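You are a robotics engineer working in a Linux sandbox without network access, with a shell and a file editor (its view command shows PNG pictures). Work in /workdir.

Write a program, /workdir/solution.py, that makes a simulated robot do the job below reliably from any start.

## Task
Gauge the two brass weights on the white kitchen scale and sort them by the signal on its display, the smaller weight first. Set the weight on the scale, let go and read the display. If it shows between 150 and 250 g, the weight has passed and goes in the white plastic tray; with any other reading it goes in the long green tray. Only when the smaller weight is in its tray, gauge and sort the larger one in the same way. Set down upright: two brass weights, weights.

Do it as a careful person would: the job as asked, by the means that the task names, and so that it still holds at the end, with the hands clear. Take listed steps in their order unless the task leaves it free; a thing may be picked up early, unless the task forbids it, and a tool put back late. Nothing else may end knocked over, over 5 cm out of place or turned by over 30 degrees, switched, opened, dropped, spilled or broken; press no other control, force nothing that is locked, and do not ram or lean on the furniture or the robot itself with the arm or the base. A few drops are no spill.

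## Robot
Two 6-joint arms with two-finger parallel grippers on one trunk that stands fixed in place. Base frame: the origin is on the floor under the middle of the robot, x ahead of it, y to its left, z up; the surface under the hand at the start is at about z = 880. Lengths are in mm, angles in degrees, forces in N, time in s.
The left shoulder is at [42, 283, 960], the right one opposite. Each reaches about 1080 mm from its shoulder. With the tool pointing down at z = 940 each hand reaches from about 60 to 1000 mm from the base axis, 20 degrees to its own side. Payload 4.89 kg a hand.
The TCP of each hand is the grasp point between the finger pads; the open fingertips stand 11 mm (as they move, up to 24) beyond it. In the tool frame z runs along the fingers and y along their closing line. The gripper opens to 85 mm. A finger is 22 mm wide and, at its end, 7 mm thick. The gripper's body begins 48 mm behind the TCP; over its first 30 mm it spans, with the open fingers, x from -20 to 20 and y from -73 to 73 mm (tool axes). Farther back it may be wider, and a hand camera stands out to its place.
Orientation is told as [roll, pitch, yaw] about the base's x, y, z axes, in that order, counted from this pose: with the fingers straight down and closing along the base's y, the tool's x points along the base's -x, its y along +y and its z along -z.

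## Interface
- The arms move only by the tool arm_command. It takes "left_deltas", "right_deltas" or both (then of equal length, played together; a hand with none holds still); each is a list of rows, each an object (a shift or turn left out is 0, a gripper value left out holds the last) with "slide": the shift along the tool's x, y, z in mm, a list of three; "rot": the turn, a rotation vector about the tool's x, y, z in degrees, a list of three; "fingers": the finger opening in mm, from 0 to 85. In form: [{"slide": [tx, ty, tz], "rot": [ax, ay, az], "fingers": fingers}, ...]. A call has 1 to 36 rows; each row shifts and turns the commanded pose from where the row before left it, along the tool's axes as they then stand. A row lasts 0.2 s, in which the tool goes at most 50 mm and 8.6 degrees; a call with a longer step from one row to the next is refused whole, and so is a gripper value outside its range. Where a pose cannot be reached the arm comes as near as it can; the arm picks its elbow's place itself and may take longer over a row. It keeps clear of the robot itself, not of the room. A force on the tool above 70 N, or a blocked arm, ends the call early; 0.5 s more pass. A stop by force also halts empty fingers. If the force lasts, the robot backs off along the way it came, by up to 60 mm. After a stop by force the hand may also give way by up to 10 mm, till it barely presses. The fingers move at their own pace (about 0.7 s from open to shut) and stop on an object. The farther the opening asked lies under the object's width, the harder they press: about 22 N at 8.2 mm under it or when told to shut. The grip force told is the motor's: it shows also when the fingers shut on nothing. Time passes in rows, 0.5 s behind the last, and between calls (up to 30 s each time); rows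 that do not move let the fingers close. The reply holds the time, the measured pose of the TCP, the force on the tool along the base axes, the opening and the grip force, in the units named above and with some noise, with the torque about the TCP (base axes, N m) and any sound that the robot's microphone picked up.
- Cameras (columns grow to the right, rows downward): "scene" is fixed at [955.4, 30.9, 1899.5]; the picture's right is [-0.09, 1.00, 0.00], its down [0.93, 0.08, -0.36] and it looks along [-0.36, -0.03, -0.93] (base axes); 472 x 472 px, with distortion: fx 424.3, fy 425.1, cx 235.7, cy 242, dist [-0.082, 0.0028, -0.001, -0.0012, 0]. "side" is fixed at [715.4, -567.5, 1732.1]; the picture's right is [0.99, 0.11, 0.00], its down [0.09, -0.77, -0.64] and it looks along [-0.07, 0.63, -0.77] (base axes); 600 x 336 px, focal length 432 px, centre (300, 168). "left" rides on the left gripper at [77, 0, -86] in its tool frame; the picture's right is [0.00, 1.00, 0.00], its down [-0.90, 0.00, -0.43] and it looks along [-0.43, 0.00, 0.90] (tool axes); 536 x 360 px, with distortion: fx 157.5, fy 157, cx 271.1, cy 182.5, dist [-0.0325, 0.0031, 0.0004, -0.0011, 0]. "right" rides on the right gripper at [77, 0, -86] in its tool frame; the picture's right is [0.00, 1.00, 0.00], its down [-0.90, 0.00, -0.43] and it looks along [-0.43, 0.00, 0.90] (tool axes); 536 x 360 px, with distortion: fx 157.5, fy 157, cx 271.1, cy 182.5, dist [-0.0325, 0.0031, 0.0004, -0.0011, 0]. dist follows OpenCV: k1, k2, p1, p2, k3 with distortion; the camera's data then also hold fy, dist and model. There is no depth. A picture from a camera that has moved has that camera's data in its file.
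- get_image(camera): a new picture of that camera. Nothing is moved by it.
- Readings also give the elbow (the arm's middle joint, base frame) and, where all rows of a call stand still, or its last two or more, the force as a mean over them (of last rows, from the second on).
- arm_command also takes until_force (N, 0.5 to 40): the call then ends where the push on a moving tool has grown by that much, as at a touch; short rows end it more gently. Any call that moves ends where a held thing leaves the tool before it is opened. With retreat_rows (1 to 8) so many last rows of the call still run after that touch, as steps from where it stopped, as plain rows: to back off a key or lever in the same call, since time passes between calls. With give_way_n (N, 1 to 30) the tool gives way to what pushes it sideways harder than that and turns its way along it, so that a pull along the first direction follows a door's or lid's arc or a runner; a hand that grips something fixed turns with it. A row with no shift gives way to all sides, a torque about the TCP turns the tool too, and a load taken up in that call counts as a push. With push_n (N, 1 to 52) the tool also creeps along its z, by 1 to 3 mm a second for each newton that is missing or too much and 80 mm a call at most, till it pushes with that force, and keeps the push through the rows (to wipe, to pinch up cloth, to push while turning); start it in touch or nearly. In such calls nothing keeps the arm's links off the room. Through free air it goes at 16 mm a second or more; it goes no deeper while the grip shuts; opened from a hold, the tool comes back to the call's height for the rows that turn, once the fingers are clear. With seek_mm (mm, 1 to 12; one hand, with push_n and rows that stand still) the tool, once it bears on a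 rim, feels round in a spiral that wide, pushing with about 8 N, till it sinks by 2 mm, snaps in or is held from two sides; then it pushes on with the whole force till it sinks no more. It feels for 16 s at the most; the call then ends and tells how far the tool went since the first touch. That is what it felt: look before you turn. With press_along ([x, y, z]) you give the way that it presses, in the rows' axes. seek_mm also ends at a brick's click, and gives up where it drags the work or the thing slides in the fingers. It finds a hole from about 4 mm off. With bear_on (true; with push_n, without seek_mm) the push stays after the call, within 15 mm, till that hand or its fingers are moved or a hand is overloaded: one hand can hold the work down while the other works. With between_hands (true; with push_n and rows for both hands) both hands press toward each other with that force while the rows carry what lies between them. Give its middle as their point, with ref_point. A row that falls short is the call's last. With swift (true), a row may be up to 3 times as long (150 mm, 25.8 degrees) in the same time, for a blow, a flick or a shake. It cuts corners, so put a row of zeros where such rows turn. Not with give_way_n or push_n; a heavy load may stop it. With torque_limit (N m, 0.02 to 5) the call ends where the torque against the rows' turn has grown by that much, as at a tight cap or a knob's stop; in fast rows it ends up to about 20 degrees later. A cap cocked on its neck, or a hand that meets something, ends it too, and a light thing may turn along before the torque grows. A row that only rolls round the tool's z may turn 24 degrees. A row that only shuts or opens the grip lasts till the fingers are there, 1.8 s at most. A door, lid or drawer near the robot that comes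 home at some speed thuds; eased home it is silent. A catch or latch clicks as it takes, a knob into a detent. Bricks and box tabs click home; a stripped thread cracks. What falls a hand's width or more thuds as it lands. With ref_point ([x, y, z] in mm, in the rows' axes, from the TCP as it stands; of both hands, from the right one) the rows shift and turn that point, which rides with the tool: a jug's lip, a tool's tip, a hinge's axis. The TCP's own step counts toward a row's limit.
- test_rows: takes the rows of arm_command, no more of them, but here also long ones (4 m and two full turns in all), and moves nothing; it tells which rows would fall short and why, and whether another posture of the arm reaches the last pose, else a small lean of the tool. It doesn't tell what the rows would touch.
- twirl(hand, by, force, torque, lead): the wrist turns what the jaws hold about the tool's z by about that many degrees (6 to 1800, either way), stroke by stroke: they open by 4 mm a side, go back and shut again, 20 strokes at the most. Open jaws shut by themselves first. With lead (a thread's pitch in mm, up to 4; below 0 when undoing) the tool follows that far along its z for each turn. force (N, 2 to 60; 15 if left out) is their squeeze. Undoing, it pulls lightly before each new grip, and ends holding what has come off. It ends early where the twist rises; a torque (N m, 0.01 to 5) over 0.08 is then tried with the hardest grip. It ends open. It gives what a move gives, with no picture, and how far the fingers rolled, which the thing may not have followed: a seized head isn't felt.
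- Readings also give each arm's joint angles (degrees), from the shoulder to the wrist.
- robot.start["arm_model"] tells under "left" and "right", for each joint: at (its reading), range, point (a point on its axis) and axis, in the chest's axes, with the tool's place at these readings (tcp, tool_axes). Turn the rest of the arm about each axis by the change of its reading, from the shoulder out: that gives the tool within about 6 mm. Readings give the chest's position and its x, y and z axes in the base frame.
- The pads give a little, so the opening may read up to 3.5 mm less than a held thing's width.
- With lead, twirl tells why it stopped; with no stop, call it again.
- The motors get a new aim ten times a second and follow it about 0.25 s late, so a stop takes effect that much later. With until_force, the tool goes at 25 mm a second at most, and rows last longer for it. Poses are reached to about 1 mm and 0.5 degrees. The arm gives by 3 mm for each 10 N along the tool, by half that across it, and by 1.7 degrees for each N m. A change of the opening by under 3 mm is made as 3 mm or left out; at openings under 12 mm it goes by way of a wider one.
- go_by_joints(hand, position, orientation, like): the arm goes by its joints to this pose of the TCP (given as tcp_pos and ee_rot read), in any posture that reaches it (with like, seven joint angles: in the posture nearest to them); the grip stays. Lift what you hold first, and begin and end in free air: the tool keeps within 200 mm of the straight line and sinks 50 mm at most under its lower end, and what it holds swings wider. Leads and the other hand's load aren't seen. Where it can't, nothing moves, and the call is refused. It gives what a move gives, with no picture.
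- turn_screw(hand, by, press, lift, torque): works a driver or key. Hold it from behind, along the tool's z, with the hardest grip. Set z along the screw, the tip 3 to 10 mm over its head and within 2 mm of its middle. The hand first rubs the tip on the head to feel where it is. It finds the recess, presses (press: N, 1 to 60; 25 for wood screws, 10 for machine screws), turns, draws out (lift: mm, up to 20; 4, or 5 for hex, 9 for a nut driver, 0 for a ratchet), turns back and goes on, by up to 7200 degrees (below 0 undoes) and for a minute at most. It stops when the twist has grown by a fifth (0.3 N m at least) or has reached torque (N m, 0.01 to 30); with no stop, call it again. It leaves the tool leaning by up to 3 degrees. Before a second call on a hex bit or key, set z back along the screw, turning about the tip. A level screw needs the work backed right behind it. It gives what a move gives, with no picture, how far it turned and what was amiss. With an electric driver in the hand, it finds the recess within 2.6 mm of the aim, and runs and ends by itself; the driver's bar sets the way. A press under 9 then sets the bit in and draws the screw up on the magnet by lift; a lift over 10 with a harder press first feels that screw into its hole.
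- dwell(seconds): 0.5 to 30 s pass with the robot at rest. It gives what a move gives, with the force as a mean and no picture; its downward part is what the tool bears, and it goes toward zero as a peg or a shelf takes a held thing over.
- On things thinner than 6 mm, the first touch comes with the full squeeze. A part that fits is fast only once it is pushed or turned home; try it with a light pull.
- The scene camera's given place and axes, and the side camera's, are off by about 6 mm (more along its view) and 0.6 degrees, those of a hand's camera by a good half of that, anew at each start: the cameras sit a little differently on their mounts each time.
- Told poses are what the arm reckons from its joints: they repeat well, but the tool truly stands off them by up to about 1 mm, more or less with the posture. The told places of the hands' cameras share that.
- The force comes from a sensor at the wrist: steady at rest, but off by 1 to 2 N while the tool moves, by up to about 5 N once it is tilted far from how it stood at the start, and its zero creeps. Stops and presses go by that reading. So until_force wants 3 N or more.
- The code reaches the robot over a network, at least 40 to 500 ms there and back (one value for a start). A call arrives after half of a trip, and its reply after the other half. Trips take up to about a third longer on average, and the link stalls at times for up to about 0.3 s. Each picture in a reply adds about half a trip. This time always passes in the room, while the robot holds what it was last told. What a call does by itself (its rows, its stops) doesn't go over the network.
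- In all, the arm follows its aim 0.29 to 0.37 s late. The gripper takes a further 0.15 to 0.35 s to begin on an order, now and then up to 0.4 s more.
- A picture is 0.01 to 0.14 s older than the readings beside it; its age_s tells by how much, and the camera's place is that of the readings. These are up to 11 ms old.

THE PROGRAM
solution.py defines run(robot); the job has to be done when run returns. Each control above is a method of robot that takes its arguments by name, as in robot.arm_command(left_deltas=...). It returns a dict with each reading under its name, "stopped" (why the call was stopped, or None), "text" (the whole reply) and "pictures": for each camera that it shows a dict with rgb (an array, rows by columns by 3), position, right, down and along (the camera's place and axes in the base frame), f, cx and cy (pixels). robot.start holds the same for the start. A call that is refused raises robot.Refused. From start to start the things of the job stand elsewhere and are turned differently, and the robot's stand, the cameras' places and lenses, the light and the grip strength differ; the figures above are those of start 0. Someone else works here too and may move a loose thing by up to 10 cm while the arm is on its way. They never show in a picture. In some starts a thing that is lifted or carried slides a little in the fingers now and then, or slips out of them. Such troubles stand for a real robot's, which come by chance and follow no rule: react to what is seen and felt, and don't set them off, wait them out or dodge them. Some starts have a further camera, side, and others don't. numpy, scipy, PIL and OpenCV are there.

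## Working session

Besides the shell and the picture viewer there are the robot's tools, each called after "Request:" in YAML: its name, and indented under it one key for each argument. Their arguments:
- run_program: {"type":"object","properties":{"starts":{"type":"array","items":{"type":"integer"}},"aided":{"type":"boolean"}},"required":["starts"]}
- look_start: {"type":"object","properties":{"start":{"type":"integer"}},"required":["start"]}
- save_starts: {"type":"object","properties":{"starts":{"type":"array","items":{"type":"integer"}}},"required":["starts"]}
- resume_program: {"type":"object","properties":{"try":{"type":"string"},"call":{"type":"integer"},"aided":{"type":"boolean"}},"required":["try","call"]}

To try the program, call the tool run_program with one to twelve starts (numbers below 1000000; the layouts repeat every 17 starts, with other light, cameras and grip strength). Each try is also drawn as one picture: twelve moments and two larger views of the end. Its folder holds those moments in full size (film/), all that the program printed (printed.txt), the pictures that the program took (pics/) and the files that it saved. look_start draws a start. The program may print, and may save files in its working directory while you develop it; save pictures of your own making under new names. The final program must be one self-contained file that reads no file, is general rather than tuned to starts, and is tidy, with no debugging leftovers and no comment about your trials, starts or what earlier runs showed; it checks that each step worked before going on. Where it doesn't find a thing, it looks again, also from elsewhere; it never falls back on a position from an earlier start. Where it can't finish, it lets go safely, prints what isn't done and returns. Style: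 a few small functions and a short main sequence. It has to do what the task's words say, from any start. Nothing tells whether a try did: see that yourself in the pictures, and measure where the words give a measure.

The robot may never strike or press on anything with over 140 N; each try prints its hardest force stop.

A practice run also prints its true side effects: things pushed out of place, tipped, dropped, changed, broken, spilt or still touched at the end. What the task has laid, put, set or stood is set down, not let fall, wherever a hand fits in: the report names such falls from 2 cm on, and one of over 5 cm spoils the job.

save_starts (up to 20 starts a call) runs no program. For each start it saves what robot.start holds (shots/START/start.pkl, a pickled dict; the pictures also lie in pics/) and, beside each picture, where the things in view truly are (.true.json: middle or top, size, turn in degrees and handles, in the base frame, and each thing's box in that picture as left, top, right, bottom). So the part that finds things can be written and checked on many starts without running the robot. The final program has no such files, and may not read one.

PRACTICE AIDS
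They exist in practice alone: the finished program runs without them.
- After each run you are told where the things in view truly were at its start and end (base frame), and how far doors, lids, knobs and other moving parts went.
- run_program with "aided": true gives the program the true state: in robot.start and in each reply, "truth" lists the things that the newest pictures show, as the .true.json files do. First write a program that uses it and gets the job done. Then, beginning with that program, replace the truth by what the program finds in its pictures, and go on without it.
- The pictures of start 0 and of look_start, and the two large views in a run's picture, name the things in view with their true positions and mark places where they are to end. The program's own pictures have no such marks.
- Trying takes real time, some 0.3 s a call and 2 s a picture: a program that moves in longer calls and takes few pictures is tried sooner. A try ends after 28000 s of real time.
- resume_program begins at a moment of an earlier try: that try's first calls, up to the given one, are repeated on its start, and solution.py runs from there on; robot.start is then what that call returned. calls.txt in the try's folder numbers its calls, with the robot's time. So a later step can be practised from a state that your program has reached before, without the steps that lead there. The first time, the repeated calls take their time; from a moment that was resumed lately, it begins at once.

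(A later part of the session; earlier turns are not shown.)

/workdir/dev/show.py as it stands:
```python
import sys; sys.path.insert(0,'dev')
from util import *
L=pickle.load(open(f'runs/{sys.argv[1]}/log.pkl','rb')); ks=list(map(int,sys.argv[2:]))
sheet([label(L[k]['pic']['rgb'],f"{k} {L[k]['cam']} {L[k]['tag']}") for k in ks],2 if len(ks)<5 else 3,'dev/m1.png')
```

Request:
run_program:
  starts: [200,201,202,203,204,205,206,207]
  aided: true

```text
start 200: the program ran to its end; ended at 608 s after 330 calls; force stops 0; side effects: weight was dropped, not set down; weight was dropped, not set down; two hundred gram weight was let fall 8 cm into its place; five hundred gram weight was let fall 5 cm into its place; picture: runs/026_start200/film.png
truly, at the start (base frame, mm): two hundred gram weight middle [621.0, 249.0, 903.0], turned 84.0 degrees; kitchen scale pan top [715.0, -30.0, 898.0], turned -90.0 degrees; tablet tub top [743.0, 192.0, 884.0], turned 92.0 degrees; five hundred gram weight middle [647.0, -205.0, 911.0], turned 52.0 degrees; sponge dish top [952.0, 10.0, 884.0], turned -90.0 degrees; kitchen scale tare button middle [611.0, -85.0, 899.0], slid to -0.0 (shut 0.0, open 2.0); tablet tub middle [743.0, 192.0, 900.0], turned 92.0 degrees; kitchen scale middle [697.0, -30.0, 889.0], turned -90.0 degrees
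truly, at the end (base frame, mm): two hundred gram weight middle [737.0, 192.0, 907.0], turned -85.0 degrees; kitchen scale pan top [715.0, -30.0, 898.0], turned -90.0 degrees; tablet tub top [737.0, 197.0, 884.0], turned 90.0 degrees; five hundred gram weight middle [934.0, 9.0, 915.0], turned -136.0 degrees; sponge dish top [952.0, 10.0, 884.0], turned -90.0 degrees; dishwasher power button middle [476.0, 276.0, 795.0], slid to -0.0 (shut 0.0, open 3.0)
truly, parts that move: kitchen scale tare button slides from 0 (shut) to 2 (open) mm: -0 at the start, -0 to -0 on the way, -0 at the end; soap dispenser pump slides from 0 (shut) to 13 (open) mm: -0 at the start, -0 to -0 on the way, -0 at the end; dishwasher power button slides from 0 (shut) to 3 (open) mm: -0 at the start, -0 to -0 on the way, -0 at the end
Setback: the smaller weight slipped out of the fingers.
Setback: the smaller weight slipped out of the fingers.
The smaller weight read 200 g and stands in the white tray.
Setback: the larger weight slipped out of the fingers.
Setback: the larger weight slipped out of the fingers.
The larger weight read 500 g and stands in the green tray.

start 201: the program ran to its end; ended at 429 s after 269 calls; force stops 0; side effects: none; picture: runs/026_start201/film.png
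truly, at the start (base frame, mm): two hundred gram weight middle [539.0, 95.0, 903.0], turned -58.0 degrees; kitchen scale pan top [688.0, -166.0, 898.0], turned -90.0 degrees; tablet tub top [790.0, 275.0, 884.0], turned 115.0 degrees; five hundred gram weight middle [570.0, -366.0, 911.0], turned -90.0 degrees; sponge dish top [895.0, -129.0, 884.0], turned -80.0 degrees; kitchen scale tare button middle [584.0, -221.0, 899.0], slid to -0.0 (shut 0.0, open 2.0); kitchen scale middle [670.0, -166.0, 889.0], turned -90.0 degrees; dishwasher power button middle [426.0, 326.0, 795.0], slid to -0.0 (shut 0.0, open 3.0)
truly, at the end (base frame, mm): two hundred gram weight middle [790.0, 271.0, 907.0], turned 68.0 degrees; kitchen scale pan top [688.0, -166.0, 898.0], turned -90.0 degrees; tablet tub top [791.0, 273.0, 884.0], turned 115.0 degrees; five hundred gram weight middle [899.0, -134.0, 915.0], turned -83.0 degrees; sponge dish top [895.0, -129.0, 884.0], turned -80.0 degrees; dishwasher power button middle [426.0, 326.0, 795.0], slid to -0.0 (shut 0.0, open 3.0); kitchen scale tare button middle [584.0, -221.0, 899.0], slid to -0.0 (shut 0.0, open 2.0)
truly, parts that move: kitchen scale tare button slides from 0 (shut) to 2 (open) mm: -0 at the start, -0 to -0 on the way, -0 at the end; dishwasher power button slides from 0 (shut) to 3 (open) mm: -0 at the start, -0 to -0 on the way, -0 at the end; soap dispenser pump slides from 0 (shut) to 13 (open) mm: -0 at the start, -0 to -0 on the way, -0 at the end
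Setback: the smaller weight slipped out of the fingers.
Setback: the smaller weight slipped out of the fingers.
Setback: the fingers did not get round the smaller weight.
The smaller weight read 200 g and stands in the white tray.
Setback: the larger weight slipped out of the fingers.
The larger weight read 500 g and stands in the green tray.

start 202: the program ran to its end; ended at 457 s after 262 calls; force stops 0; side effects: none; picture: runs/026_start202/film.png
truly, at the start (base frame, mm): two hundred gram weight middle [605.0, -1.0, 903.0], turned -77.0 degrees; kitchen scale pan top [688.0, -198.0, 898.0], turned -90.0 degrees; tablet tub top [734.0, 23.0, 884.0], turned 99.0 degrees; five hundred gram weight middle [570.0, -398.0, 911.0], turned -90.0 degrees; sponge dish top [918.0, -193.0, 884.0], turned -86.0 degrees; kitchen scale tare button middle [584.0, -253.0, 899.0], slid to -0.0 (shut 0.0, open 2.0); kitchen scale middle [670.0, -198.0, 889.0], turned -90.0 degrees; tablet tub middle [734.0, 23.0, 900.0], turned 99.0 degrees
truly, at the end (base frame, mm): two hundred gram weight middle [731.0, 38.0, 907.0], turned 107.0 degrees; kitchen scale pan top [688.0, -198.0, 898.0], turned -90.0 degrees; tablet tub top [733.0, 39.0, 884.0], turned 97.0 degrees; five hundred gram weight middle [914.0, -195.0, 915.0], turned -87.0 degrees; sponge dish top [918.0, -193.0, 884.0], turned -86.0 degrees; kitchen scale tare button middle [584.0, -253.0, 899.0], slid to -0.0 (shut 0.0, open 2.0); dishwasher power button middle [426.0, 276.0, 795.0], slid to -0.0 (shut 0.0, open 3.0); kitchen scale middle [670.0, -198.0, 889.0], turned -90.0 degrees
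truly, parts that move: kitchen scale tare button slides from 0 (shut) to 2 (open) mm: -0 at the start, -0 to -0 on the way, -0 at the end; dishwasher power button slides from 0 (shut) to 3 (open) mm: -0 at the start, -0 to -0 on the way, -0 at the end; soap dispenser pump slides from 0 (shut) to 13 (open) mm: -0 at the start, -0 to -0 on the way, -0 at the end; dishwasher start button slides from 0 (shut) to 3 (open) mm: -0 at the start, -0 to -0 on the way, -0 at the end
Setback: the smaller weight slipped out of the fingers.
Setback: the smaller weight slipped out of the fingers.
The smaller weight read 200 g and stands in the white tray.
Setback: the larger weight slipped out of the fingers.
Setback: the larger weight slipped out of the fingers.
The larger weight read 500 g and stands in the green tray.

start 203: the program ran to its end; ended at 380 s after 249 calls; force stops 0; side effects: weight was dropped, not set down; two hundred gram weight was let fall 8 cm into its place; picture: runs/026_start203/film.png
truly, at the start (base frame, mm): two hundred gram weight middle [538.0, 23.0, 903.0], turned -24.0 degrees; kitchen scale pan top [688.0, -127.0, 898.0], turned -90.0 degrees; tablet tub top [783.0, 221.0, 884.0], turned -163.0 degrees; five hundred gram weight middle [572.0, -353.0, 911.0], turned -30.0 degrees; sponge dish top [930.0, -177.0, 884.0], turned -82.0 degrees; kitchen scale tare button middle [584.0, -182.0, 899.0], slid to -0.0 (shut 0.0, open 2.0); kitchen scale middle [670.0, -127.0, 889.0], turned -90.0 degrees; tablet tub middle [783.0, 221.0, 900.0], turned -163.0 degrees
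truly, at the end (base frame, mm): two hundred gram weight middle [782.0, 219.0, 907.0], turned 62.0 degrees; kitchen scale pan top [686.0, -127.0, 898.0], turned -90.0 degrees; tablet tub top [783.0, 221.0, 884.0], turned -163.0 degrees; five hundred gram weight middle [912.0, -180.0, 915.0], turned -116.0 degrees; sponge dish top [930.0, -177.0, 884.0], turned -82.0 degrees; kitchen scale tare button middle [582.0, -181.0, 899.0], slid to -0.0 (shut 0.0, open 2.0); dishwasher power button middle [426.0, 226.0, 795.0], slid to -0.0 (shut 0.0, open 3.0)
truly, parts that move: kitchen scale tare button slides from 0 (shut) to 2 (open) mm: -0 at the start, -0 to -0 on the way, -0 at the end; soap dispenser pump slides from 0 (shut) to 13 (open) mm: -0 at the start, -0 to -0 on the way, -0 at the end; dishwasher power button slides from 0 (shut) to 3 (open) mm: -0 at the start, -0 to -0 on the way, -0 at the end; dishwasher start button slides from 0 (shut) to 3 (open) mm: -0 at the start, -0 to -0 on the way, -0 at the end; dishwasher door turns from 0 (shut) to 89 (open) degrees: -0 at the start, -0 to -0 on the way, -0 at the end
Setback: the smaller weight slipped out of the fingers.
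Setback: the smaller weight slipped out of the fingers.
The smaller weight read 200 g and stands in the white tray.
Setback: the larger weight slipped out of the fingers.
Setback: the larger weight is no longer where it was.
Setback: the larger weight slipped out of the fingers.
The larger weight read 500 g and stands in the green tray.

start 204: the program ran to its end; ended at 461 s after 276 calls; force stops 0; side effects: weight was dropped, not set down; two hundred gram weight was let fall 7 cm into its place; picture: runs/026_start204/film.png
truly, at the start (base frame, mm): two hundred gram weight middle [576.0, 70.0, 903.0], turned 168.0 degrees; kitchen scale pan top [688.0, -66.0, 898.0], turned -90.0 degrees; tablet tub top [737.0, 233.0, 884.0], turned -9.0 degrees; five hundred gram weight middle [545.0, -237.0, 911.0], turned 84.0 degrees; sponge dish top [925.0, -26.0, 884.0], turned -90.0 degrees; kitchen scale tare button middle [584.0, -121.0, 899.0], slid to -0.0 (shut 0.0, open 2.0); kitchen scale middle [670.0, -66.0, 889.0], turned -90.0 degrees; tablet tub middle [737.0, 233.0, 900.0], turned -9.0 degrees; dishwasher power button middle [426.0, 276.0, 795.0], slid to -0.0 (shut 0.0, open 3.0)
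truly, at the end (base frame, mm): two hundred gram weight middle [733.0, 230.0, 907.0], turned 10.0 degrees; kitchen scale pan top [688.0, -66.0, 898.0], turned -90.0 degrees; tablet tub top [738.0, 234.0, 884.0], turned -9.0 degrees; five hundred gram weight middle [928.0, -28.0, 915.0], turned -52.0 degrees; sponge dish top [925.0, -26.0, 884.0], turned -90.0 degrees; dishwasher power button middle [426.0, 276.0, 795.0], slid to -0.0 (shut 0.0, open 3.0); kitchen scale tare button middle [584.0, -121.0, 899.0], slid to -0.0 (shut 0.0, open 2.0)
truly, parts that move: kitchen scale tare button slides from 0 (shut) to 2 (open) mm: -0 at the start, -0 to -0 on the way, -0 at the end; dishwasher power button slides from 0 (shut) to 3 (open) mm: -0 at the start, -0 to -0 on the way, -0 at the end; soap dispenser pump slides from 0 (shut) to 13 (open) mm: -0 at the start, -0 to -0 on the way, -0 at the end; dishwasher start button slides from 0 (shut) to 3 (open) mm: -0 at the start, -0 to -0 on the way, -0 at the end
Setback: the smaller weight is no longer where it was.
Setback: the smaller weight slipped out of the fingers.
Setback: the smaller weight slipped out of the fingers.
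The smaller weight read 200 g and stands in the white tray.
Setback: the larger weight slipped out of the fingers.
Setback: the larger weight slipped out of the fingers.
The larger weight read 500 g and stands in the green tray.

start 205: the program ran to its end; ended at 529 s after 291 calls; force stops 0; side effects: weight was dropped, not set down; weight was dropped, not set down; two hundred gram weight was let fall 6 cm into its place; five hundred gram weight was let fall 6 cm into its place; picture: runs/026_start205/film.png
truly, at the start (base frame, mm): two hundred gram weight middle [579.0, 167.0, 903.0], turned 14.0 degrees; kitchen scale pan top [688.0, -146.0, 898.0], turned -90.0 degrees; tablet tub top [754.0, 234.0, 884.0], turned 35.0 degrees; five hundred gram weight middle [558.0, -280.0, 911.0], turned -6.0 degrees; sponge dish top [925.0, -106.0, 884.0], turned -90.0 degrees; kitchen scale tare button middle [584.0, -201.0, 899.0], slid to -0.0 (shut 0.0, open 2.0); kitchen scale middle [670.0, -146.0, 889.0], turned -90.0 degrees; tablet tub middle [754.0, 234.0, 900.0], turned 35.0 degrees; dishwasher power button middle [426.0, 276.0, 795.0], slid to -0.0 (shut 0.0, open 3.0)
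truly, at the end (base frame, mm): two hundred gram weight middle [746.0, 228.0, 907.0], turned -7.0 degrees; kitchen scale pan top [686.0, -146.0, 898.0], turned -89.0 degrees; tablet tub top [749.0, 231.0, 884.0], turned 34.0 degrees; five hundred gram weight middle [916.0, -105.0, 915.0], turned 20.0 degrees; sponge dish top [925.0, -106.0, 884.0], turned -90.0 degrees; kitchen scale tare button middle [583.0, -202.0, 899.0], slid to -0.0 (shut 0.0, open 2.0); dishwasher power button middle [426.0, 276.0, 795.0], slid to -0.0 (shut 0.0, open 3.0)
truly, parts that move: kitchen scale tare button slides from 0 (shut) to 2 (open) mm: -0 at the start, -0 to -0 on the way, -0 at the end; dishwasher power button slides from 0 (shut) to 3 (open) mm: -0 at the start, -0 to -0 on the way, -0 at the end; soap dispenser pump slides from 0 (shut) to 13 (open) mm: -0 at the start, -0 to -0 on the way, -0 at the end; dishwasher start button slides from 0 (shut) to 3 (open) mm: -0 at the start, -0 to -0 on the way, -0 at the end
Setback: the smaller weight slipped out of the fingers.
Setback: the smaller weight slipped out of the fingers.
The smaller weight read 200 g and stands in the white tray.
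Setback: the larger weight slipped out of the fingers.
Setback: the larger weight is no longer where it was.
Setback: the larger weight is no longer where it was.
Setback: the larger weight slipped out of the fingers.
The larger weight read 500 g and stands in the green tray.

start 206: the program ran to its end; ended at 501 s after 305 calls; force stops 0; side effects: weight was dropped, not set down; two hundred gram weight was let fall 8 cm into its place; picture: runs/026_start206/film.png
truly, at the start (base frame, mm): two hundred gram weight middle [578.0, 375.0, 903.0], turned -41.0 degrees; kitchen scale pan top [738.0, 69.0, 898.0], turned -90.0 degrees; tablet tub top [749.0, 243.0, 884.0], turned -2.0 degrees; five hundred gram weight middle [573.0, -86.0, 911.0], turned -161.0 degrees; sponge dish top [986.0, 51.0, 884.0], turned 86.0 degrees; kitchen scale tare button middle [634.0, 14.0, 899.0], slid to -0.0 (shut 0.0, open 2.0); tablet tub middle [749.0, 243.0, 900.0], turned -2.0 degrees; dishwasher start button middle [476.0, -34.0, 795.0], slid to -0.0 (shut 0.0, open 3.0); kitchen scale middle [720.0, 69.0, 889.0], turned -90.0 degrees; dishwasher power button middle [476.0, 326.0, 795.0], slid to -0.0 (shut 0.0, open 3.0)
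truly, at the end (base frame, mm): two hundred gram weight middle [745.0, 240.0, 907.0], turned -6.0 degrees; kitchen scale pan top [738.0, 69.0, 898.0], turned -90.0 degrees; tablet tub top [749.0, 243.0, 884.0], turned -2.0 degrees; five hundred gram weight middle [972.0, 74.0, 915.0], turned -171.0 degrees; sponge dish top [988.0, 51.0, 884.0], turned 86.0 degrees; dishwasher power button middle [476.0, 326.0, 795.0], slid to -0.0 (shut 0.0, open 3.0)
truly, parts that move: kitchen scale tare button slides from 0 (shut) to 2 (open) mm: -0 at the start, -0 to -0 on the way, -0 at the end; dishwasher start button slides from 0 (shut) to 3 (open) mm: -0 at the start, -0 to -0 on the way, -0 at the end; dishwasher power button slides from 0 (shut) to 3 (open) mm: -0 at the start, -0 to -0 on the way, -0 at the end; soap dispenser pump slides from 0 (shut) to 13 (open) mm: -0 at the start, -0 to -0 on the way, -0 at the end
Setback: the smaller weight slipped out of the fingers.
Setback: the smaller weight slipped out of the fingers.
Setback: the smaller weight slipped out of the fingers.
The smaller weight read 200 g and stands in the white tray.
Setback: the larger weight slipped out of the fingers.
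Setback: the larger weight slipped out of the fingers.
The larger weight read 500 g and stands in the green tray.

start 207: the program ran to its end; ended at 364 s after 234 calls; force stops 0; side effects: weight tipped; weight was dropped, not set down; two hundred gram weight was let fall 8 cm into its place; picture: runs/026_start207/film.png
truly, at the start (base frame, mm): two hundred gram weight middle [556.0, 309.0, 903.0], turned 48.0 degrees; kitchen scale pan top [671.0, 20.0, 898.0], turned -90.0 degrees; tablet tub top [675.0, 255.0, 884.0], turned 95.0 degrees; five hundred gram weight middle [552.0, -124.0, 911.0], turned -155.0 degrees; sponge dish top [908.0, 60.0, 884.0], turned -90.0 degrees; tablet tub middle [675.0, 255.0, 900.0], turned 95.0 degrees; kitchen scale tare button middle [567.0, -35.0, 899.0], slid to -0.0 (shut 0.0, open 2.0); kitchen scale middle [653.0, 20.0, 889.0], turned -90.0 degrees; tasting spoon middle [968.0, 323.0, 1027.0], turned 160.0 degrees; pastry spatula middle [993.0, 273.0, 1022.0], turned -110.0 degrees
truly, at the end (base frame, mm): two hundred gram weight middle [646.0, 197.0, 899.0], turned 5.0 degrees; kitchen scale pan top [671.0, 20.0, 898.0], turned -90.0 degrees; tablet tub top [667.0, 269.0, 884.0], turned 95.0 degrees; five hundred gram weight middle [552.0, -124.0, 911.0], turned -155.0 degrees; sponge dish top [908.0, 60.0, 884.0], turned -90.0 degrees; dishwasher power button middle [476.0, 326.0, 795.0], slid to -0.0 (shut 0.0, open 3.0); tablet tub middle [667.0, 269.0, 900.0], turned 95.0 degrees
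truly, parts that move: kitchen scale tare button slides from 0 (shut) to 2 (open) mm: -0 at the start, -0 to -0 on the way, -0 at the end; soap dispenser pump slides from 0 (shut) to 13 (open) mm: -0 at the start, -0 to -0 on the way, -0 at the end; dishwasher power button slides from 0 (shut) to 3 (open) mm: -0 at the start, -0 to -0 on the way, -0 at the end; dishwasher start button slides from 0 (shut) to 3 (open) mm: -0 at the start, -0 to -0 on the way, -0 at the end; dishwasher door turns from 0 (shut) to 89 (open) degrees: -0 at the start, -0 to -0 on the way, -0 at the end
Setback: the smaller weight slipped out of the fingers.
Setback: the smaller weight is no longer where it was.
Setback: the smaller weight slipped out of the fingers.
Setback: the fingers did not get round the smaller weight.
Setback: the smaller weight is no longer where it was.
Setback: the smaller weight is no longer where it was.
Setback: the fingers did not get round the smaller weight.
Setback: the fingers did not get round the smaller weight.
Setback: the fingers did not shut on the smaller weight.
Setback: the smaller weight slipped out of the fingers.
Not done: sorting the smaller weight and sorting the larger weight; the smaller weight could not be stood in place on the white tray.
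```

```bash
cd /workdir && for s in 200 201 202 203 204 205 206; do echo == $s; grep -E 'DROP|plan|held thing' runs/026_start$s/trace.txt | cut -c1-110 | sed 's/merit/m/; s/width/w/; s/  */ /g' | tr '\n' ';' ; echo; done
```

```text
== 200
42 plan left standing yaw -17 tilt 0 -> 0 w 31 m 15.0 missed 0;102 plan right standing yaw 33 tilt 0 -> 0 w 31 m 15.0 missed 0;160 plan left standing yaw -34 tilt 0 -> 0 w 31 m 15.0 missed 0;174 DROP smaller weight [727.0, 93.0, 995.0];184 plan left lying yaw -85 tilt 30 -> -55 w 31 m 11.9 missed 0;249 plan left standing yaw -35 tilt 0 -> 0 w 31 m 15.0 missed 0;264 DROP smaller weight [737.0, 165.0, 994.0];274 plan left standing yaw -19 tilt 0 -> 0 w 31 m 15.0 missed 0;324 plan right standing yaw 20 tilt 0 -> 0 w 42 m 15.0 missed 0;339 DROP larger weight [689.0, -95.0, 972.0];349 plan right standing yaw 29 tilt 0 -> 0 w 42 m 15.0 missed 0;410 plan left standing yaw -34 tilt 30 -> 30 w 42 m 15.0 missed 0;425 DROP larger weight [907.0, 10.0, 975.0];435 plan left lying yaw -20 tilt 0 -> 0 w 61 m -11.2 missed 0;492 plan right lying yaw -15 tilt 30 -> -55 w 42 m 15.0 missed 0;559 plan left standing yaw -34 tilt 30 -> 30 w 42 m 15.0 missed 0;
== 201
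45 plan right standing yaw 47 tilt 0 -> 0 w 31 m 15.0 missed 0;100 plan left standing yaw -43 tilt 5 -> 5 w 31 m 15.0 missed 0;112 DROP smaller weight [733.0, 31.0, 995.0];120 plan left standing yaw -28 tilt 0 -> 0 w 31 m 15.0 missed 0;132 DROP smaller weight [752.0, 185.0, 995.0];140 plan left lying yaw 25 tilt 30 -> 30 w 31 m -24.1 missed 0;156 plan left lying yaw 25 tilt 0 -> 0 w 31 m -24.1 missed 1;214 plan right lying yaw 45 tilt 30 -> -55 w 31 m 15.0 missed 0;272 plan left standing yaw -43 tilt 3 -> 3 w 31 m 15.0 missed 0;320 plan right standing yaw 6 tilt 0 -> 0 w 42 m 15.0 missed 0;370 plan right standing yaw 22 tilt 11 -> 11 w 42 m 15.0 missed 0;383 DROP larger weight [875.0, -139.0, 974.0];391 plan right standing yaw 19 tilt 12 -> 12 w 42 m 15.0 missed 0;
== 202
48 plan right standing yaw 38 tilt 0 -> 0 w 31 m 15.0 missed 0;101 plan right standing yaw 20 tilt 0 -> 0 w 31 m 15.0 missed 0;115 DROP smaller weight [704.0, -101.0, 995.0];129 plan right lying yaw -100 tilt 0 -> 0 w 45 m 2.2 missed 0;186 plan right lying yaw -15 tilt 30 -> -55 w 31 m 15.0 missed 0;234 plan right standing yaw 20 tilt 0 -> 0 w 31 m 15.0 missed 0;247 DROP smaller weight [712.0, -56.0, 994.0];264 plan left standing yaw -85 tilt 0 -> 0 w 31 m -18.9 missed 0;312 plan right standing yaw 3 tilt 0 -> 0 w 42 m 15.0 missed 0;367 plan right standing yaw 20 tilt 10 -> 10 w 42 m 15.0 missed 0;382 DROP larger weight [812.0, -196.0, 974.0];383 arm right 9 [799.8, -196.3, 974.3] [0.4, -9.6, 17.4] F [0.3, 1.2, 0.2] w 0.0 16.2 stopped in row 5 (right ;391 plan right standing yaw 18 tilt 9 -> 9 w 42 m 15.0 missed 0;406 DROP larger weight [883.0, -199.0, 974.0];415 plan right standing yaw 15 tilt 10 -> 10 w 42 m 15.0 missed 0;
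== 203
38 plan right standing yaw 43 tilt 0 -> 0 w 31 m 15.0 missed 0;95 plan left standing yaw -41 tilt 0 -> 0 w 31 m 15.0 missed 0;107 DROP smaller weight [737.0, 60.0, 994.0];116 plan left standing yaw -36 tilt 0 -> 0 w 31 m 15.0 missed 0;129 DROP smaller weight [767.0, 171.0, 994.0];137 plan left standing yaw -68 tilt 0 -> 0 w 31 m 15.0 missed 0;181 plan right standing yaw 7 tilt 0 -> 0 w 42 m 15.0 missed 0;231 plan right standing yaw 25 tilt 16 -> 16 w 42 m 15.0 missed 0;245 DROP larger weight [821.0, -157.0, 974.0];254 plan right standing yaw -4 tilt 16 -> 16 w 42 m 15.0 missed 0;269 plan right lying yaw 5 tilt 30 -> -55 w 42 m 8.2 missed 1;282 DROP larger weight [747.0, -166.0, 968.0];290 plan right lying yaw 25 tilt 30 -> -55 w 42 m 15.0 missed 0;335 plan right standing yaw 25 tilt 12 -> 12 w 42 m 15.0 missed 0;
== 204
42 plan right standing yaw 53 tilt 0 -> 0 w 31 m 15.0 missed 0;53 plan right standing yaw 46 tilt 0 -> 0 w 31 m 15.0 missed 1;107 plan left standing yaw -38 tilt 0 -> 0 w 31 m 15.0 missed 0;121 DROP smaller weight [725.0, 181.0, 994.0];130 plan left lying yaw -135 tilt 30 -> -55 w 31 m 14.3 missed 0;146 DROP smaller weight [726.0, 74.0, 993.0];156 plan left lying yaw 100 tilt 30 -> 30 w 31 m 6.9 missed 0;216 plan right lying yaw 5 tilt 30 -> -55 w 31 m 15.0 missed 0;272 plan left standing yaw -38 tilt 0 -> 0 w 31 m 15.0 missed 0;317 plan right standing yaw 21 tilt 0 -> 0 w 42 m 15.0 missed 0;330 DROP larger weight [592.0, -181.0, 973.0];338 plan right lying yaw 95 tilt 30 -> -55 w 42 m 15.0 missed 0;354 DROP larger weight [677.0, -99.0, 974.0];364 plan right lying yaw 35 tilt 30 -> -55 w 42 m 15.0 missed 0;418 plan right standing yaw 29 tilt 27 -> 27 w 42 m 15.0 missed 0;
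== 205
44 plan right standing yaw 48 tilt 0 -> 0 w 31 m 15.0 missed 0;107 plan left standing yaw -42 tilt 2 -> 2 w 31 m 15.0 missed 0;122 DROP smaller weight [735.0, 138.0, 995.0];132 plan left lying yaw 125 tilt 0 -> 0 w 45 m 2.1 missed 0;200 plan right lying yaw 5 tilt 30 -> -55 w 31 m 15.0 missed 0;263 plan left standing yaw -42 tilt 1 -> 1 w 31 m 15.0 missed 0;280 DROP smaller weight [738.0, 181.0, 995.0];292 plan left standing yaw -17 tilt 0 -> 0 w 31 m 15.0 missed 0;339 plan right standing yaw 36 tilt 0 -> 0 w 42 m 15.0 missed 0;398 plan right standing yaw 23 tilt 20 -> 20 w 42 m 15.0 missed 0;413 DROP larger weight [854.0, -119.0, 975.0];423 plan right lying yaw 5 tilt 30 -> 30 w 42 m 15.0 missed 0;440 plan right lying yaw 5 tilt 30 -> 30 w 42 m 15.0 missed 1;458 plan right lying yaw 80 tilt 30 -> 30 w 61 m 2.2 missed 2;473 DROP larger weight [870.0, -126.0, 973.0];482 plan right standing yaw 4 tilt 18 -> 18 w 42 m 13.2 missed 0;
== 206
33 plan left standing yaw -5 tilt 0 -> 0 w 31 m 15.0 missed 0;47 arm left 6 [577.3, 375.7, 973.3] [0.2, -0.1, -5.2] F [0.0, 0.0, -0.1] w 0.0 23.9 stopped in row 5 (left han;55 plan left standing yaw -5 tilt 0 -> 0 w 31 m 15.0 missed 0;111 plan left standing yaw -27 tilt 0 -> 0 w 31 m 15.0 missed 0;127 DROP smaller weight [743.0, 193.0, 995.0];135 plan left standing yaw -66 tilt 0 -> 0 w 31 m 15.0 missed 0;149 arm left 6 [733.2, 226.7, 981.1] [-0.1, -0.3, -66.4] F [0.3, -0.1, -0.3] w 0.0 33.2 stopped in row 6 (left;158 plan left standing yaw -66 tilt 0 -> 0 w 31 m 15.0 missed 0;202 plan left standing yaw -45 tilt 0 -> 0 w 42 m 15.0 missed 0;253 plan left standing yaw -28 tilt 30 -> 30 w 42 m 15.0 missed 0;267 DROP larger weight [873.0, 71.0, 975.0];276 plan left lying yaw -15 tilt 30 -> 30 w 42 m 12.9 missed 0;321 plan left lying yaw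 45 tilt 30 -> -55 w 42 m 15.0 missed 0;369 plan left standing yaw -28 tilt 30 -> 30 w 42 m 15.0 missed 0;382 DROP larger weight [873.0, 72.0, 975.0];391 plan left lying yaw -5 tilt 30 -> -55 w 42 m 15.0 missed 0;437 plan left standing yaw -28 tilt 30 -> 30 w 42 m 15.0 missed 0;
```

```bash
cd /workdir && awk '/DROP/{f=1} f' runs/026_start207/trace.txt | grep -E 'DROP|plan|see|stopped|pic.*drift' | cut -c1-150
```

```text
94 DROP smaller weight [671.0, 137.0, 995.0]
102   see box white tray [672.0, 260.0, 880.0] 95.0 0.41  err [-2.0, -2.0, 0.0] 1.0
102   see weight smaller weight [705.0, 136.0, 880.0] -25 0.69 LYING err [4.0, -4.0, 6.0] True
102   plan left lying yaw 80 tilt 30 -> 30 width 45 merit 4.8 missed 0
109 pic 22 left drift
109   see drift smaller weight [701.0, 141.0, 880.0] -25 0.81 LYING err [-0.0, 1.0, 6.0] True
114 pic 23 left drift
114   see drift smaller weight [700.0, 138.0, 880.0] -25 0.85 LYING err [-1.0, -2.0, 6.0] True
122   see box kitchen scale [655.0, 20.0, 880.0] 0.0 0.51  err [2.0, 0.0, 0.0] 0.0
132 arm left 22 [673.3, 28.0, 928.7] [0.1, -29.9, -90.2] F [0.3, -0.6, 0.0] w 45.4 27.9 stopped in row 22 (left hand): the force on the tool changed b
144   see box kitchen scale [655.0, 20.0, 880.0] 0.0 0.49  err [2.0, 0.0, 0.0] 0.0
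144   see weight smaller weight [672.0, 25.0, 898.0] 175 0.79 LYING err [-1.0, 0.0, 5.0] True
144   see weight larger weight [554.0, -122.0, 880.0] 0 0.89  err [2.0, 2.0, 0.0] False
149   see box kitchen scale [655.0, 20.0, 880.0] 0.0 0.49  err [2.0, 0.0, 0.0] 0.0
149   see weight smaller weight [672.0, 25.0, 898.0] 175 0.78 LYING err [-1.0, 0.0, 5.0] True
149   see weight larger weight [554.0, -122.0, 880.0] 0 0.89  err [2.0, 2.0, 0.0] False
149   plan left lying yaw -5 tilt 30 -> -55 width 31 merit 15.0 missed 0
155 pic 29 left drift
155   see drift smaller weight [671.0, 26.0, 898.0] 175 0.85 LYING err [-2.0, 1.0, 5.0] True
158 pic 30 left drift
158   see drift smaller weight [667.0, 27.0, 898.0] 175 0.82 LYING err [-6.0, 2.0, 5.0] True
163   see box kitchen scale [655.0, 20.0, 880.0] 0.0 0.47  err [2.0, 0.0, 0.0] 0.0
175 arm left 22 [679.2, 30.0, 929.4] [0.3, 55.1, 60.1] F [2.3, -2.2, 4.4] w 30.2 27.8 stopped in row 20 (left hand): the force on the tool changed by 
188   see box kitchen scale [655.0, 20.0, 880.0] 0.0 0.49  err [2.0, 0.0, 0.0] 0.0
188   see weight smaller weight [672.0, 19.0, 898.0] 0 0.88  err [-1.0, 0.0, 0.0] False
188   see weight larger weight [554.0, -121.0, 880.0] 0 0.90  err [2.0, 3.0, 0.0] False
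193   see box kitchen scale [655.0, 20.0, 880.0] 0.0 0.49  err [2.0, 0.0, 0.0] 0.0
193   see weight smaller weight [672.0, 19.0, 898.0] 0 0.87  err [-1.0, 0.0, 0.0] False
193   see weight larger weight [554.0, -122.0, 880.0] 0 0.89  err [2.0, 2.0, 0.0] False
193   plan left standing yaw -33 tilt 0 -> 0 width 31 merit 15.0 missed 0
200 pic 36 left drift
200   see drift smaller weight [676.0, 15.0, 898.0] 0 0.00  err [66.0, -6.0, 0.0] False
205   see box kitchen scale [655.0, 20.0, 880.0] 0.0 0.49  err [2.0, 0.0, 0.0] 0.0
205   see weight smaller weight [611.0, 21.0, 898.0] 0 0.87  err [1.0, 0.0, 0.0] False
205   see weight larger weight [554.0, -122.0, 880.0] 0 0.90  err [2.0, 2.0, 0.0] False
205   plan left standing yaw -36 tilt 0 -> 0 width 31 merit 15.0 missed 1
211 pic 39 left drift
211   see drift smaller weight [609.0, 23.0, 898.0] 0 0.88  err [-1.0, 2.0, 0.0] False
215 pic 40 left drift
215   see drift smaller weight [608.0, 24.0, 898.0] 0 0.78  err [-2.0, 3.0, 0.0] False
219 DROP smaller weight [647.0, 165.0, 994.0]
227   see box white tray [672.0, 260.0, 880.0] 95.0 0.47  err [-2.0, -2.0, 0.0] 1.0
227   see weight smaller weight [648.0, 190.0, 884.0] 95 0.75 LYING err [1.0, -1.0, 1.0] True
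227   plan left lying yaw -85 tilt 30 -> -55 width 31 merit -29.3 missed 0
234 pic 43 left drift
234   see drift smaller weight [646.0, 192.0, 884.0] 95 0.74 LYING err [-1.0, 1.0, 1.0] True
237 arm left 11 [645.7, 197.0, 935.7] [-0.1, -30.0, -84.7] F [-0.3, -0.4, 3.5] w 55.1 0.9 stopped in row 8 (left hand): the force on the tool changed 
244   see box kitchen scale [655.0, 22.0, 880.0] 0.0 0.45  err [2.0, 2.0, 0.0] 0.0
244   see box white tray [670.0, 258.0, 880.0] 92.5 0.43  err [-3.0, -4.0, 0.0] -1.5
244   see weight smaller weight [646.0, 189.0, 884.0] 105 0.74 LYING err [-1.0, -2.0, 1.0] True
244   plan left lying yaw 15 tilt 30 -> 30 width 45 merit -28.4 missed 1
250 pic 46 left drift
250   see drift smaller weight [648.0, 191.0, 884.0] 105 0.75 LYING err [1.0, 0.0, 1.0] True
254 pic 47 left drift
254   see drift smaller weight [652.0, 193.0, 884.0] 105 0.34 LYING err [5.0, 2.0, 1.0] True
261   see box kitchen scale [655.0, 22.0, 880.0] 0.0 0.45  err [2.0, 2.0, 0.0] 0.0
261   see box white tray [670.0, 258.0, 880.0] 92.5 0.43  err [-3.0, -4.0, 0.0] -1.5
261   see weight smaller weight [647.0, 189.0, 884.0] 105 0.74 LYING err [0.0, -2.0, 1.0] True
261   plan left lying yaw 105 tilt 30 -> 30 width 31 merit -28.2 missed 2
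270 pic 50 left drift
270   see drift smaller weight [643.0, 201.0, 884.0] 105 0.45 LYING err [-4.0, 10.0, 1.0] True
279   see box kitchen scale [655.0, 22.0, 880.0] 0.0 0.45  err [2.0, 2.0, 0.0] 0.0
279   see box white tray [670.0, 258.0, 880.0] 92.5 0.44  err [-3.0, -4.0, 0.0] -1.5
279   see weight smaller weight [646.0, 189.0, 884.0] 105 0.74 LYING err [-1.0, -2.0, 1.0] True
279   plan left lying yaw -75 tilt 0 -> 0 width 31 merit -30.1 missed 3
286 pic 53 left drift
286   see drift smaller weight [645.0, 190.0, 884.0] 105 0.76 LYING err [-2.0, -1.0, 1.0] True
288 arm left 11 [647.0, 186.7, 934.2] [0.1, 0.0, -75.0] F [0.6, -1.1, 0.5] w 55.1 0.1 stopped in row 9 (left hand): the force on the tool changed by a
295   see box kitchen scale [655.0, 22.0, 880.0] 0.0 0.44  err [2.0, 2.0, 0.0] 0.0
295   see box white tray [670.0, 258.0, 880.0] 92.5 0.43  err [-2.0, -4.0, 0.0] -1.5
295   see weight smaller weight [646.0, 189.0, 884.0] 105 0.74 LYING err [0.0, -2.0, 0.0] True
295   plan left lying yaw 105 tilt 0 -> 0 width 31 merit -30.1 missed 4
304 pic 56 left drift
304   see drift smaller weight [644.0, 196.0, 884.0] 105 0.72 LYING err [-2.0, 5.0, 0.0] True
308 arm left 10 [645.7, 193.2, 938.0] [0.0, 0.3, 104.9] F [0.0, -0.5, -0.3] w 55.1 0.2 stopped in row 8 (left hand): the force on the tool changed by 
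316   see box kitchen scale [655.0, 22.0, 880.0] 0.0 0.44  err [2.0, 2.0, 0.0] 0.0
316   see box white tray [668.0, 258.0, 880.0] 92.5 0.40  err [-4.0, -4.0, 0.0] -1.5
316   see weight smaller weight [646.0, 189.0, 884.0] 105 0.74 LYING err [0.0, -2.0, 0.0] True
316   plan left lying yaw 15 tilt 0 -> 0 width 45 merit -30.9 missed 5
323 pic 59 left drift
323   see drift smaller weight [644.0, 190.0, 884.0] 105 0.78 LYING err [-2.0, -1.0, 0.0] True
327 pic 60 left drift
327   see drift smaller weight [643.0, 191.0, 884.0] 105 0.79 LYING err [-3.0, 0.0, 0.0] True
342   see box kitchen scale [655.0, 22.0, 880.0] 0.0 0.44  err [2.0, 2.0, 0.0] 0.0
342   see box white tray [665.0, 265.0, 880.0] 95.0 0.47  err [-3.0, -5.0, 0.0] 0.0
342   see weight smaller weight [648.0, 194.0, 884.0] 95 0.76 LYING err [-1.0, 1.0, 2.0] True
342   plan left lying yaw -85 tilt 30 -> -55 width 31 merit -27.8 missed 6
349 pic 63 left drift
349   see drift smaller weight [648.0, 195.0, 884.0] 95 0.77 LYING err [-1.0, 2.0, 2.0] True
352 pic 64 left drift
352   see drift smaller weight [647.0, 199.0, 884.0] 95 0.75 LYING err [-1.0, 6.0, 2.0] True
356 arm left 6 [647.9, 200.4, 992.7] [0.5, -29.9, -85.5] F [0.0, -0.6, 1.2] w 0.0 19.7 stopped in row 6 (left hand): the held thing left the tool; the
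```

```bash
cd /workdir && grep -H 'held thing' runs/0{06,07,08,09,10,11,12,13,14,15,16,17,18,19,20,21,22,25}_*/trace.txt 2>/dev/null | sed 's/runs.//; s/.trace.txt//; s/stopped in row/row/; s/(.*//; s/F \[.*\] w/w/' | cut -c1-120; ls runs/013_start16 runs/014_start16; cat runs/013_start16/printed.txt runs/014_start16/printed.txt
```

```text
013_start10:141 arm right 5 [486.1, -364.7, 970.3] [0.1, 0.0, 7.8] w 0.0 11.9 row 5 
013_start13:41 arm left 6 [619.5, 249.0, 988.4] [-0.2, -0.2, -17.5] w 0.0 21.0 row 6 
013_start16:92 arm left 5 [730.8, -159.8, 996.2] [-0.1, -11.5, -41.2] w 0.0 22.5 row 5 
014_start16:164 arm right 23 [697.8, -148.6, 971.9] [0.2, 43.7, -42.3] w 0.0 20.8 row 21 
014_start16:184 arm right 2 [710.0, -160.0, 972.1] [0.0, -0.1, 22.5] w 0.0 21.2 row 1 
014_start16:293 arm right 5 [571.6, -352.5, 972.3] [0.3, -0.4, 7.5] w 27.9 1.6 row 5 
015_start2:16 arm left 20 [624.6, -35.5, 1010.7] [0.2, 29.7, 28.2] w 9.2 1.9 row 7 
015_start2:178 arm right 24 [757.5, -110.5, 972.7] [0.1, -29.8, 2.7] w 28.7 1.4 row 12 
015_start2:266 arm left 4 [740.6, 71.2, 974.8] [-0.4, -29.9, -27.1] w 31.4 0.0 row 4 
017_start10:14 arm right 7 [490.3, -369.3, 976.0] [0.1, 54.8, -60.0] w 0.0 22.6 row 5 
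017_start10:153 arm right 16 [597.3, 71.1, 994.2] [0.0, 0.3, 41.1] w 0.0 20.6 row 13 
017_start13:36 arm left 6 [711.7, -33.0, 994.5] [0.1, -29.8, 44.9] w 36.1 1.5 row 5 
017_start13:156 arm left 9 [619.4, 248.3, 1023.4] [0.1, -0.2, -16.9] w 0.0 20.5 row 9 
017_start13:590 arm left 9 [624.0, 249.1, 985.4] [0.0, 0.0, -17.2] w 0.0 20.9 row 6 
018_start74:62 arm right 6 [569.0, 105.9, 973.4] [0.0, 0.1, 76.0] w 0.0 30.0 row 5 
018_start74:82 arm right 6 [568.7, 105.7, 966.5] [-0.1, 0.0, 75.8] w 0.0 30.1 row 5 
021_start8:189 arm right 10 [658.9, -174.0, 972.4] [-0.2, 0.0, 21.2] w 5.0 1.6 row 6 
022_start8:127 arm left 5 [737.5, -82.9, 994.1] [-0.1, -0.8, -36.5] w 20.2 0.1 row 5 
025_start112:261 arm right 14 [633.0, -132.0, 994.7] [0.0, 0.0, -14.5] w 0.0 25.4 row 10 
runs/013_start16:
calls.txt
film
film.png
log.pkl
pics
printed.txt
solution.py
trace.txt

runs/014_start16:
calls.txt
film
film.png
log.pkl
pics
printed.txt
solution.py
trace.txt
Setback: the smaller weight slipped out of the fingers.
Setback: the left hand did not get to its place.
Setback: the left hand did not get to its place.
Setback: the left hand did not get to its place.
Setback: the left hand did not get to its place.
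Setback: the left hand did not get to its place.
Setback: the left hand did not get to its place.
Setback: the left hand did not get to its place.
Not done: sorting the smaller weight and sorting the larger weight; the smaller weight could not be stood in place on the white tray.
Setback: the smaller weight is no longer where it was.
Setback: the smaller weight slipped out of the fingers.
Setback: the smaller weight slipped out of the fingers.
The smaller weight read 200 g and stands in the white tray.
Setback: the larger weight slipped out of the fingers.
The larger weight read 500 g and stands in the green tray.
```

```bash
cd /workdir && awk '$1>=150 && $1<=175' runs/017_start10/trace.txt | cut -c1-140; tail -2 runs/017_start10/calls.txt; echo; for s in 104 108; do echo $s; python3 - <<E
import re
L=[l.split() for l in open('runs/023_start$s/calls.txt')]
print([ (l[0],l[1]) for i,l in enumerate(L) if l[3]=='dwell'])
E
done
```

```text
150 arm right 5 [639.7, -221.9, 994.5] [0.0, -0.1, 18.5] F [-0.1, 0.1, -2.9] w 30.4 32.5 
153 arm right 16 [597.3, 71.1, 994.2] [0.0, 0.3, 41.1] F [-0.2, 0.5, -0.3] w 0.0 20.6 stopped in row 13 (right hand): the held thing left th
155 dwell [(-0.2, 85.3), (-0.1, 0.0)]
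156 arm right 1 [597.5, 70.9, 1009.7] [0.1, 0.2, 41.1] F [-0.2, 0.1, -0.9] w 0.0 21.4 
158 arm right 1 [597.5, 70.9, 1009.8] [0.1, 0.2, 41.1] F [-0.4, 0.2, -1.1] w 85.3 0.0 
161 arm right 12 [379.9, -399.4, 1150.9] [-0.1, -0.2, 0.0] F [-0.1, 0.4, 0.0] w 85.3 0.1 
164 arm left 9 [613.3, 96.0, 1049.2] [0.1, -11.8, -32.8] F [-0.2, -0.2, 0.9] w 85.3 0.0 
164 pic 17 left find
164   see box white tray [585.0, 168.0, 880.0] 55.0 0.41  err [-5.0, -2.0, 0.0] -1.0
164   see weight smaller weight [604.0, 17.0, 880.0] 0 0.91  err [-1.0, 2.0, 0.0] False
166 arm left 1 [613.4, 96.2, 1049.2] [0.0, -12.0, -32.8] F [0.1, -0.2, 0.6] w 55.1 0.0 
167 arm left 2 [604.4, 16.6, 1010.7] [0.0, 0.0, -36.9] F [0.7, 0.0, -0.1] w 55.1 0.0 
168 arm left 2 [604.6, 17.3, 959.9] [-0.1, -0.1, -36.4] F [0.3, 0.0, 0.5] w 55.1 0.1 
168 pic 18 left drift
168   see drift smaller weight [605.0, 17.0, 880.0] 0 0.91  err [0.0, 2.0, 0.0] False
171 arm left 11 [605.4, 17.5, 909.3] [-0.1, -0.1, -36.4] F [0.2, 0.1, 0.5] w 55.1 0.1 
171 pic 19 left drift
171   see drift smaller weight [605.0, 17.0, 880.0] 0 0.84  err [0.0, 2.0, 0.0] False
174 arm left 1 [605.5, 17.6, 909.5] [-0.1, 0.0, -36.4] F [0.5, 0.8, 0.7] w 30.4 31.7 
169 289.2 s arm_command
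170 289.3 s get_image

104
[('28', '42.4'), ('47', '69.5'), ('50', '76.7'), ('80', '114.5'), ('83', '124.6'), ('107', '158.9'), ('110', '166.3'), ('139', '203.7'), ('157', '227.4'), ('160', '235.7')]
108
[('40', '71.7'), ('43', '79.0'), ('73', '121.5'), ('92', '146.9'), ('95', '156.7'), ('116', '185.9'), ('134', '211.6'), ('137', '218.8'), ('169', '258.8'), ('172', '267.2')]
```

```bash
cd /workdir && python3 dev/show.py 026_start207 42 46 47 50 53 60
```

```text
(no output)
```

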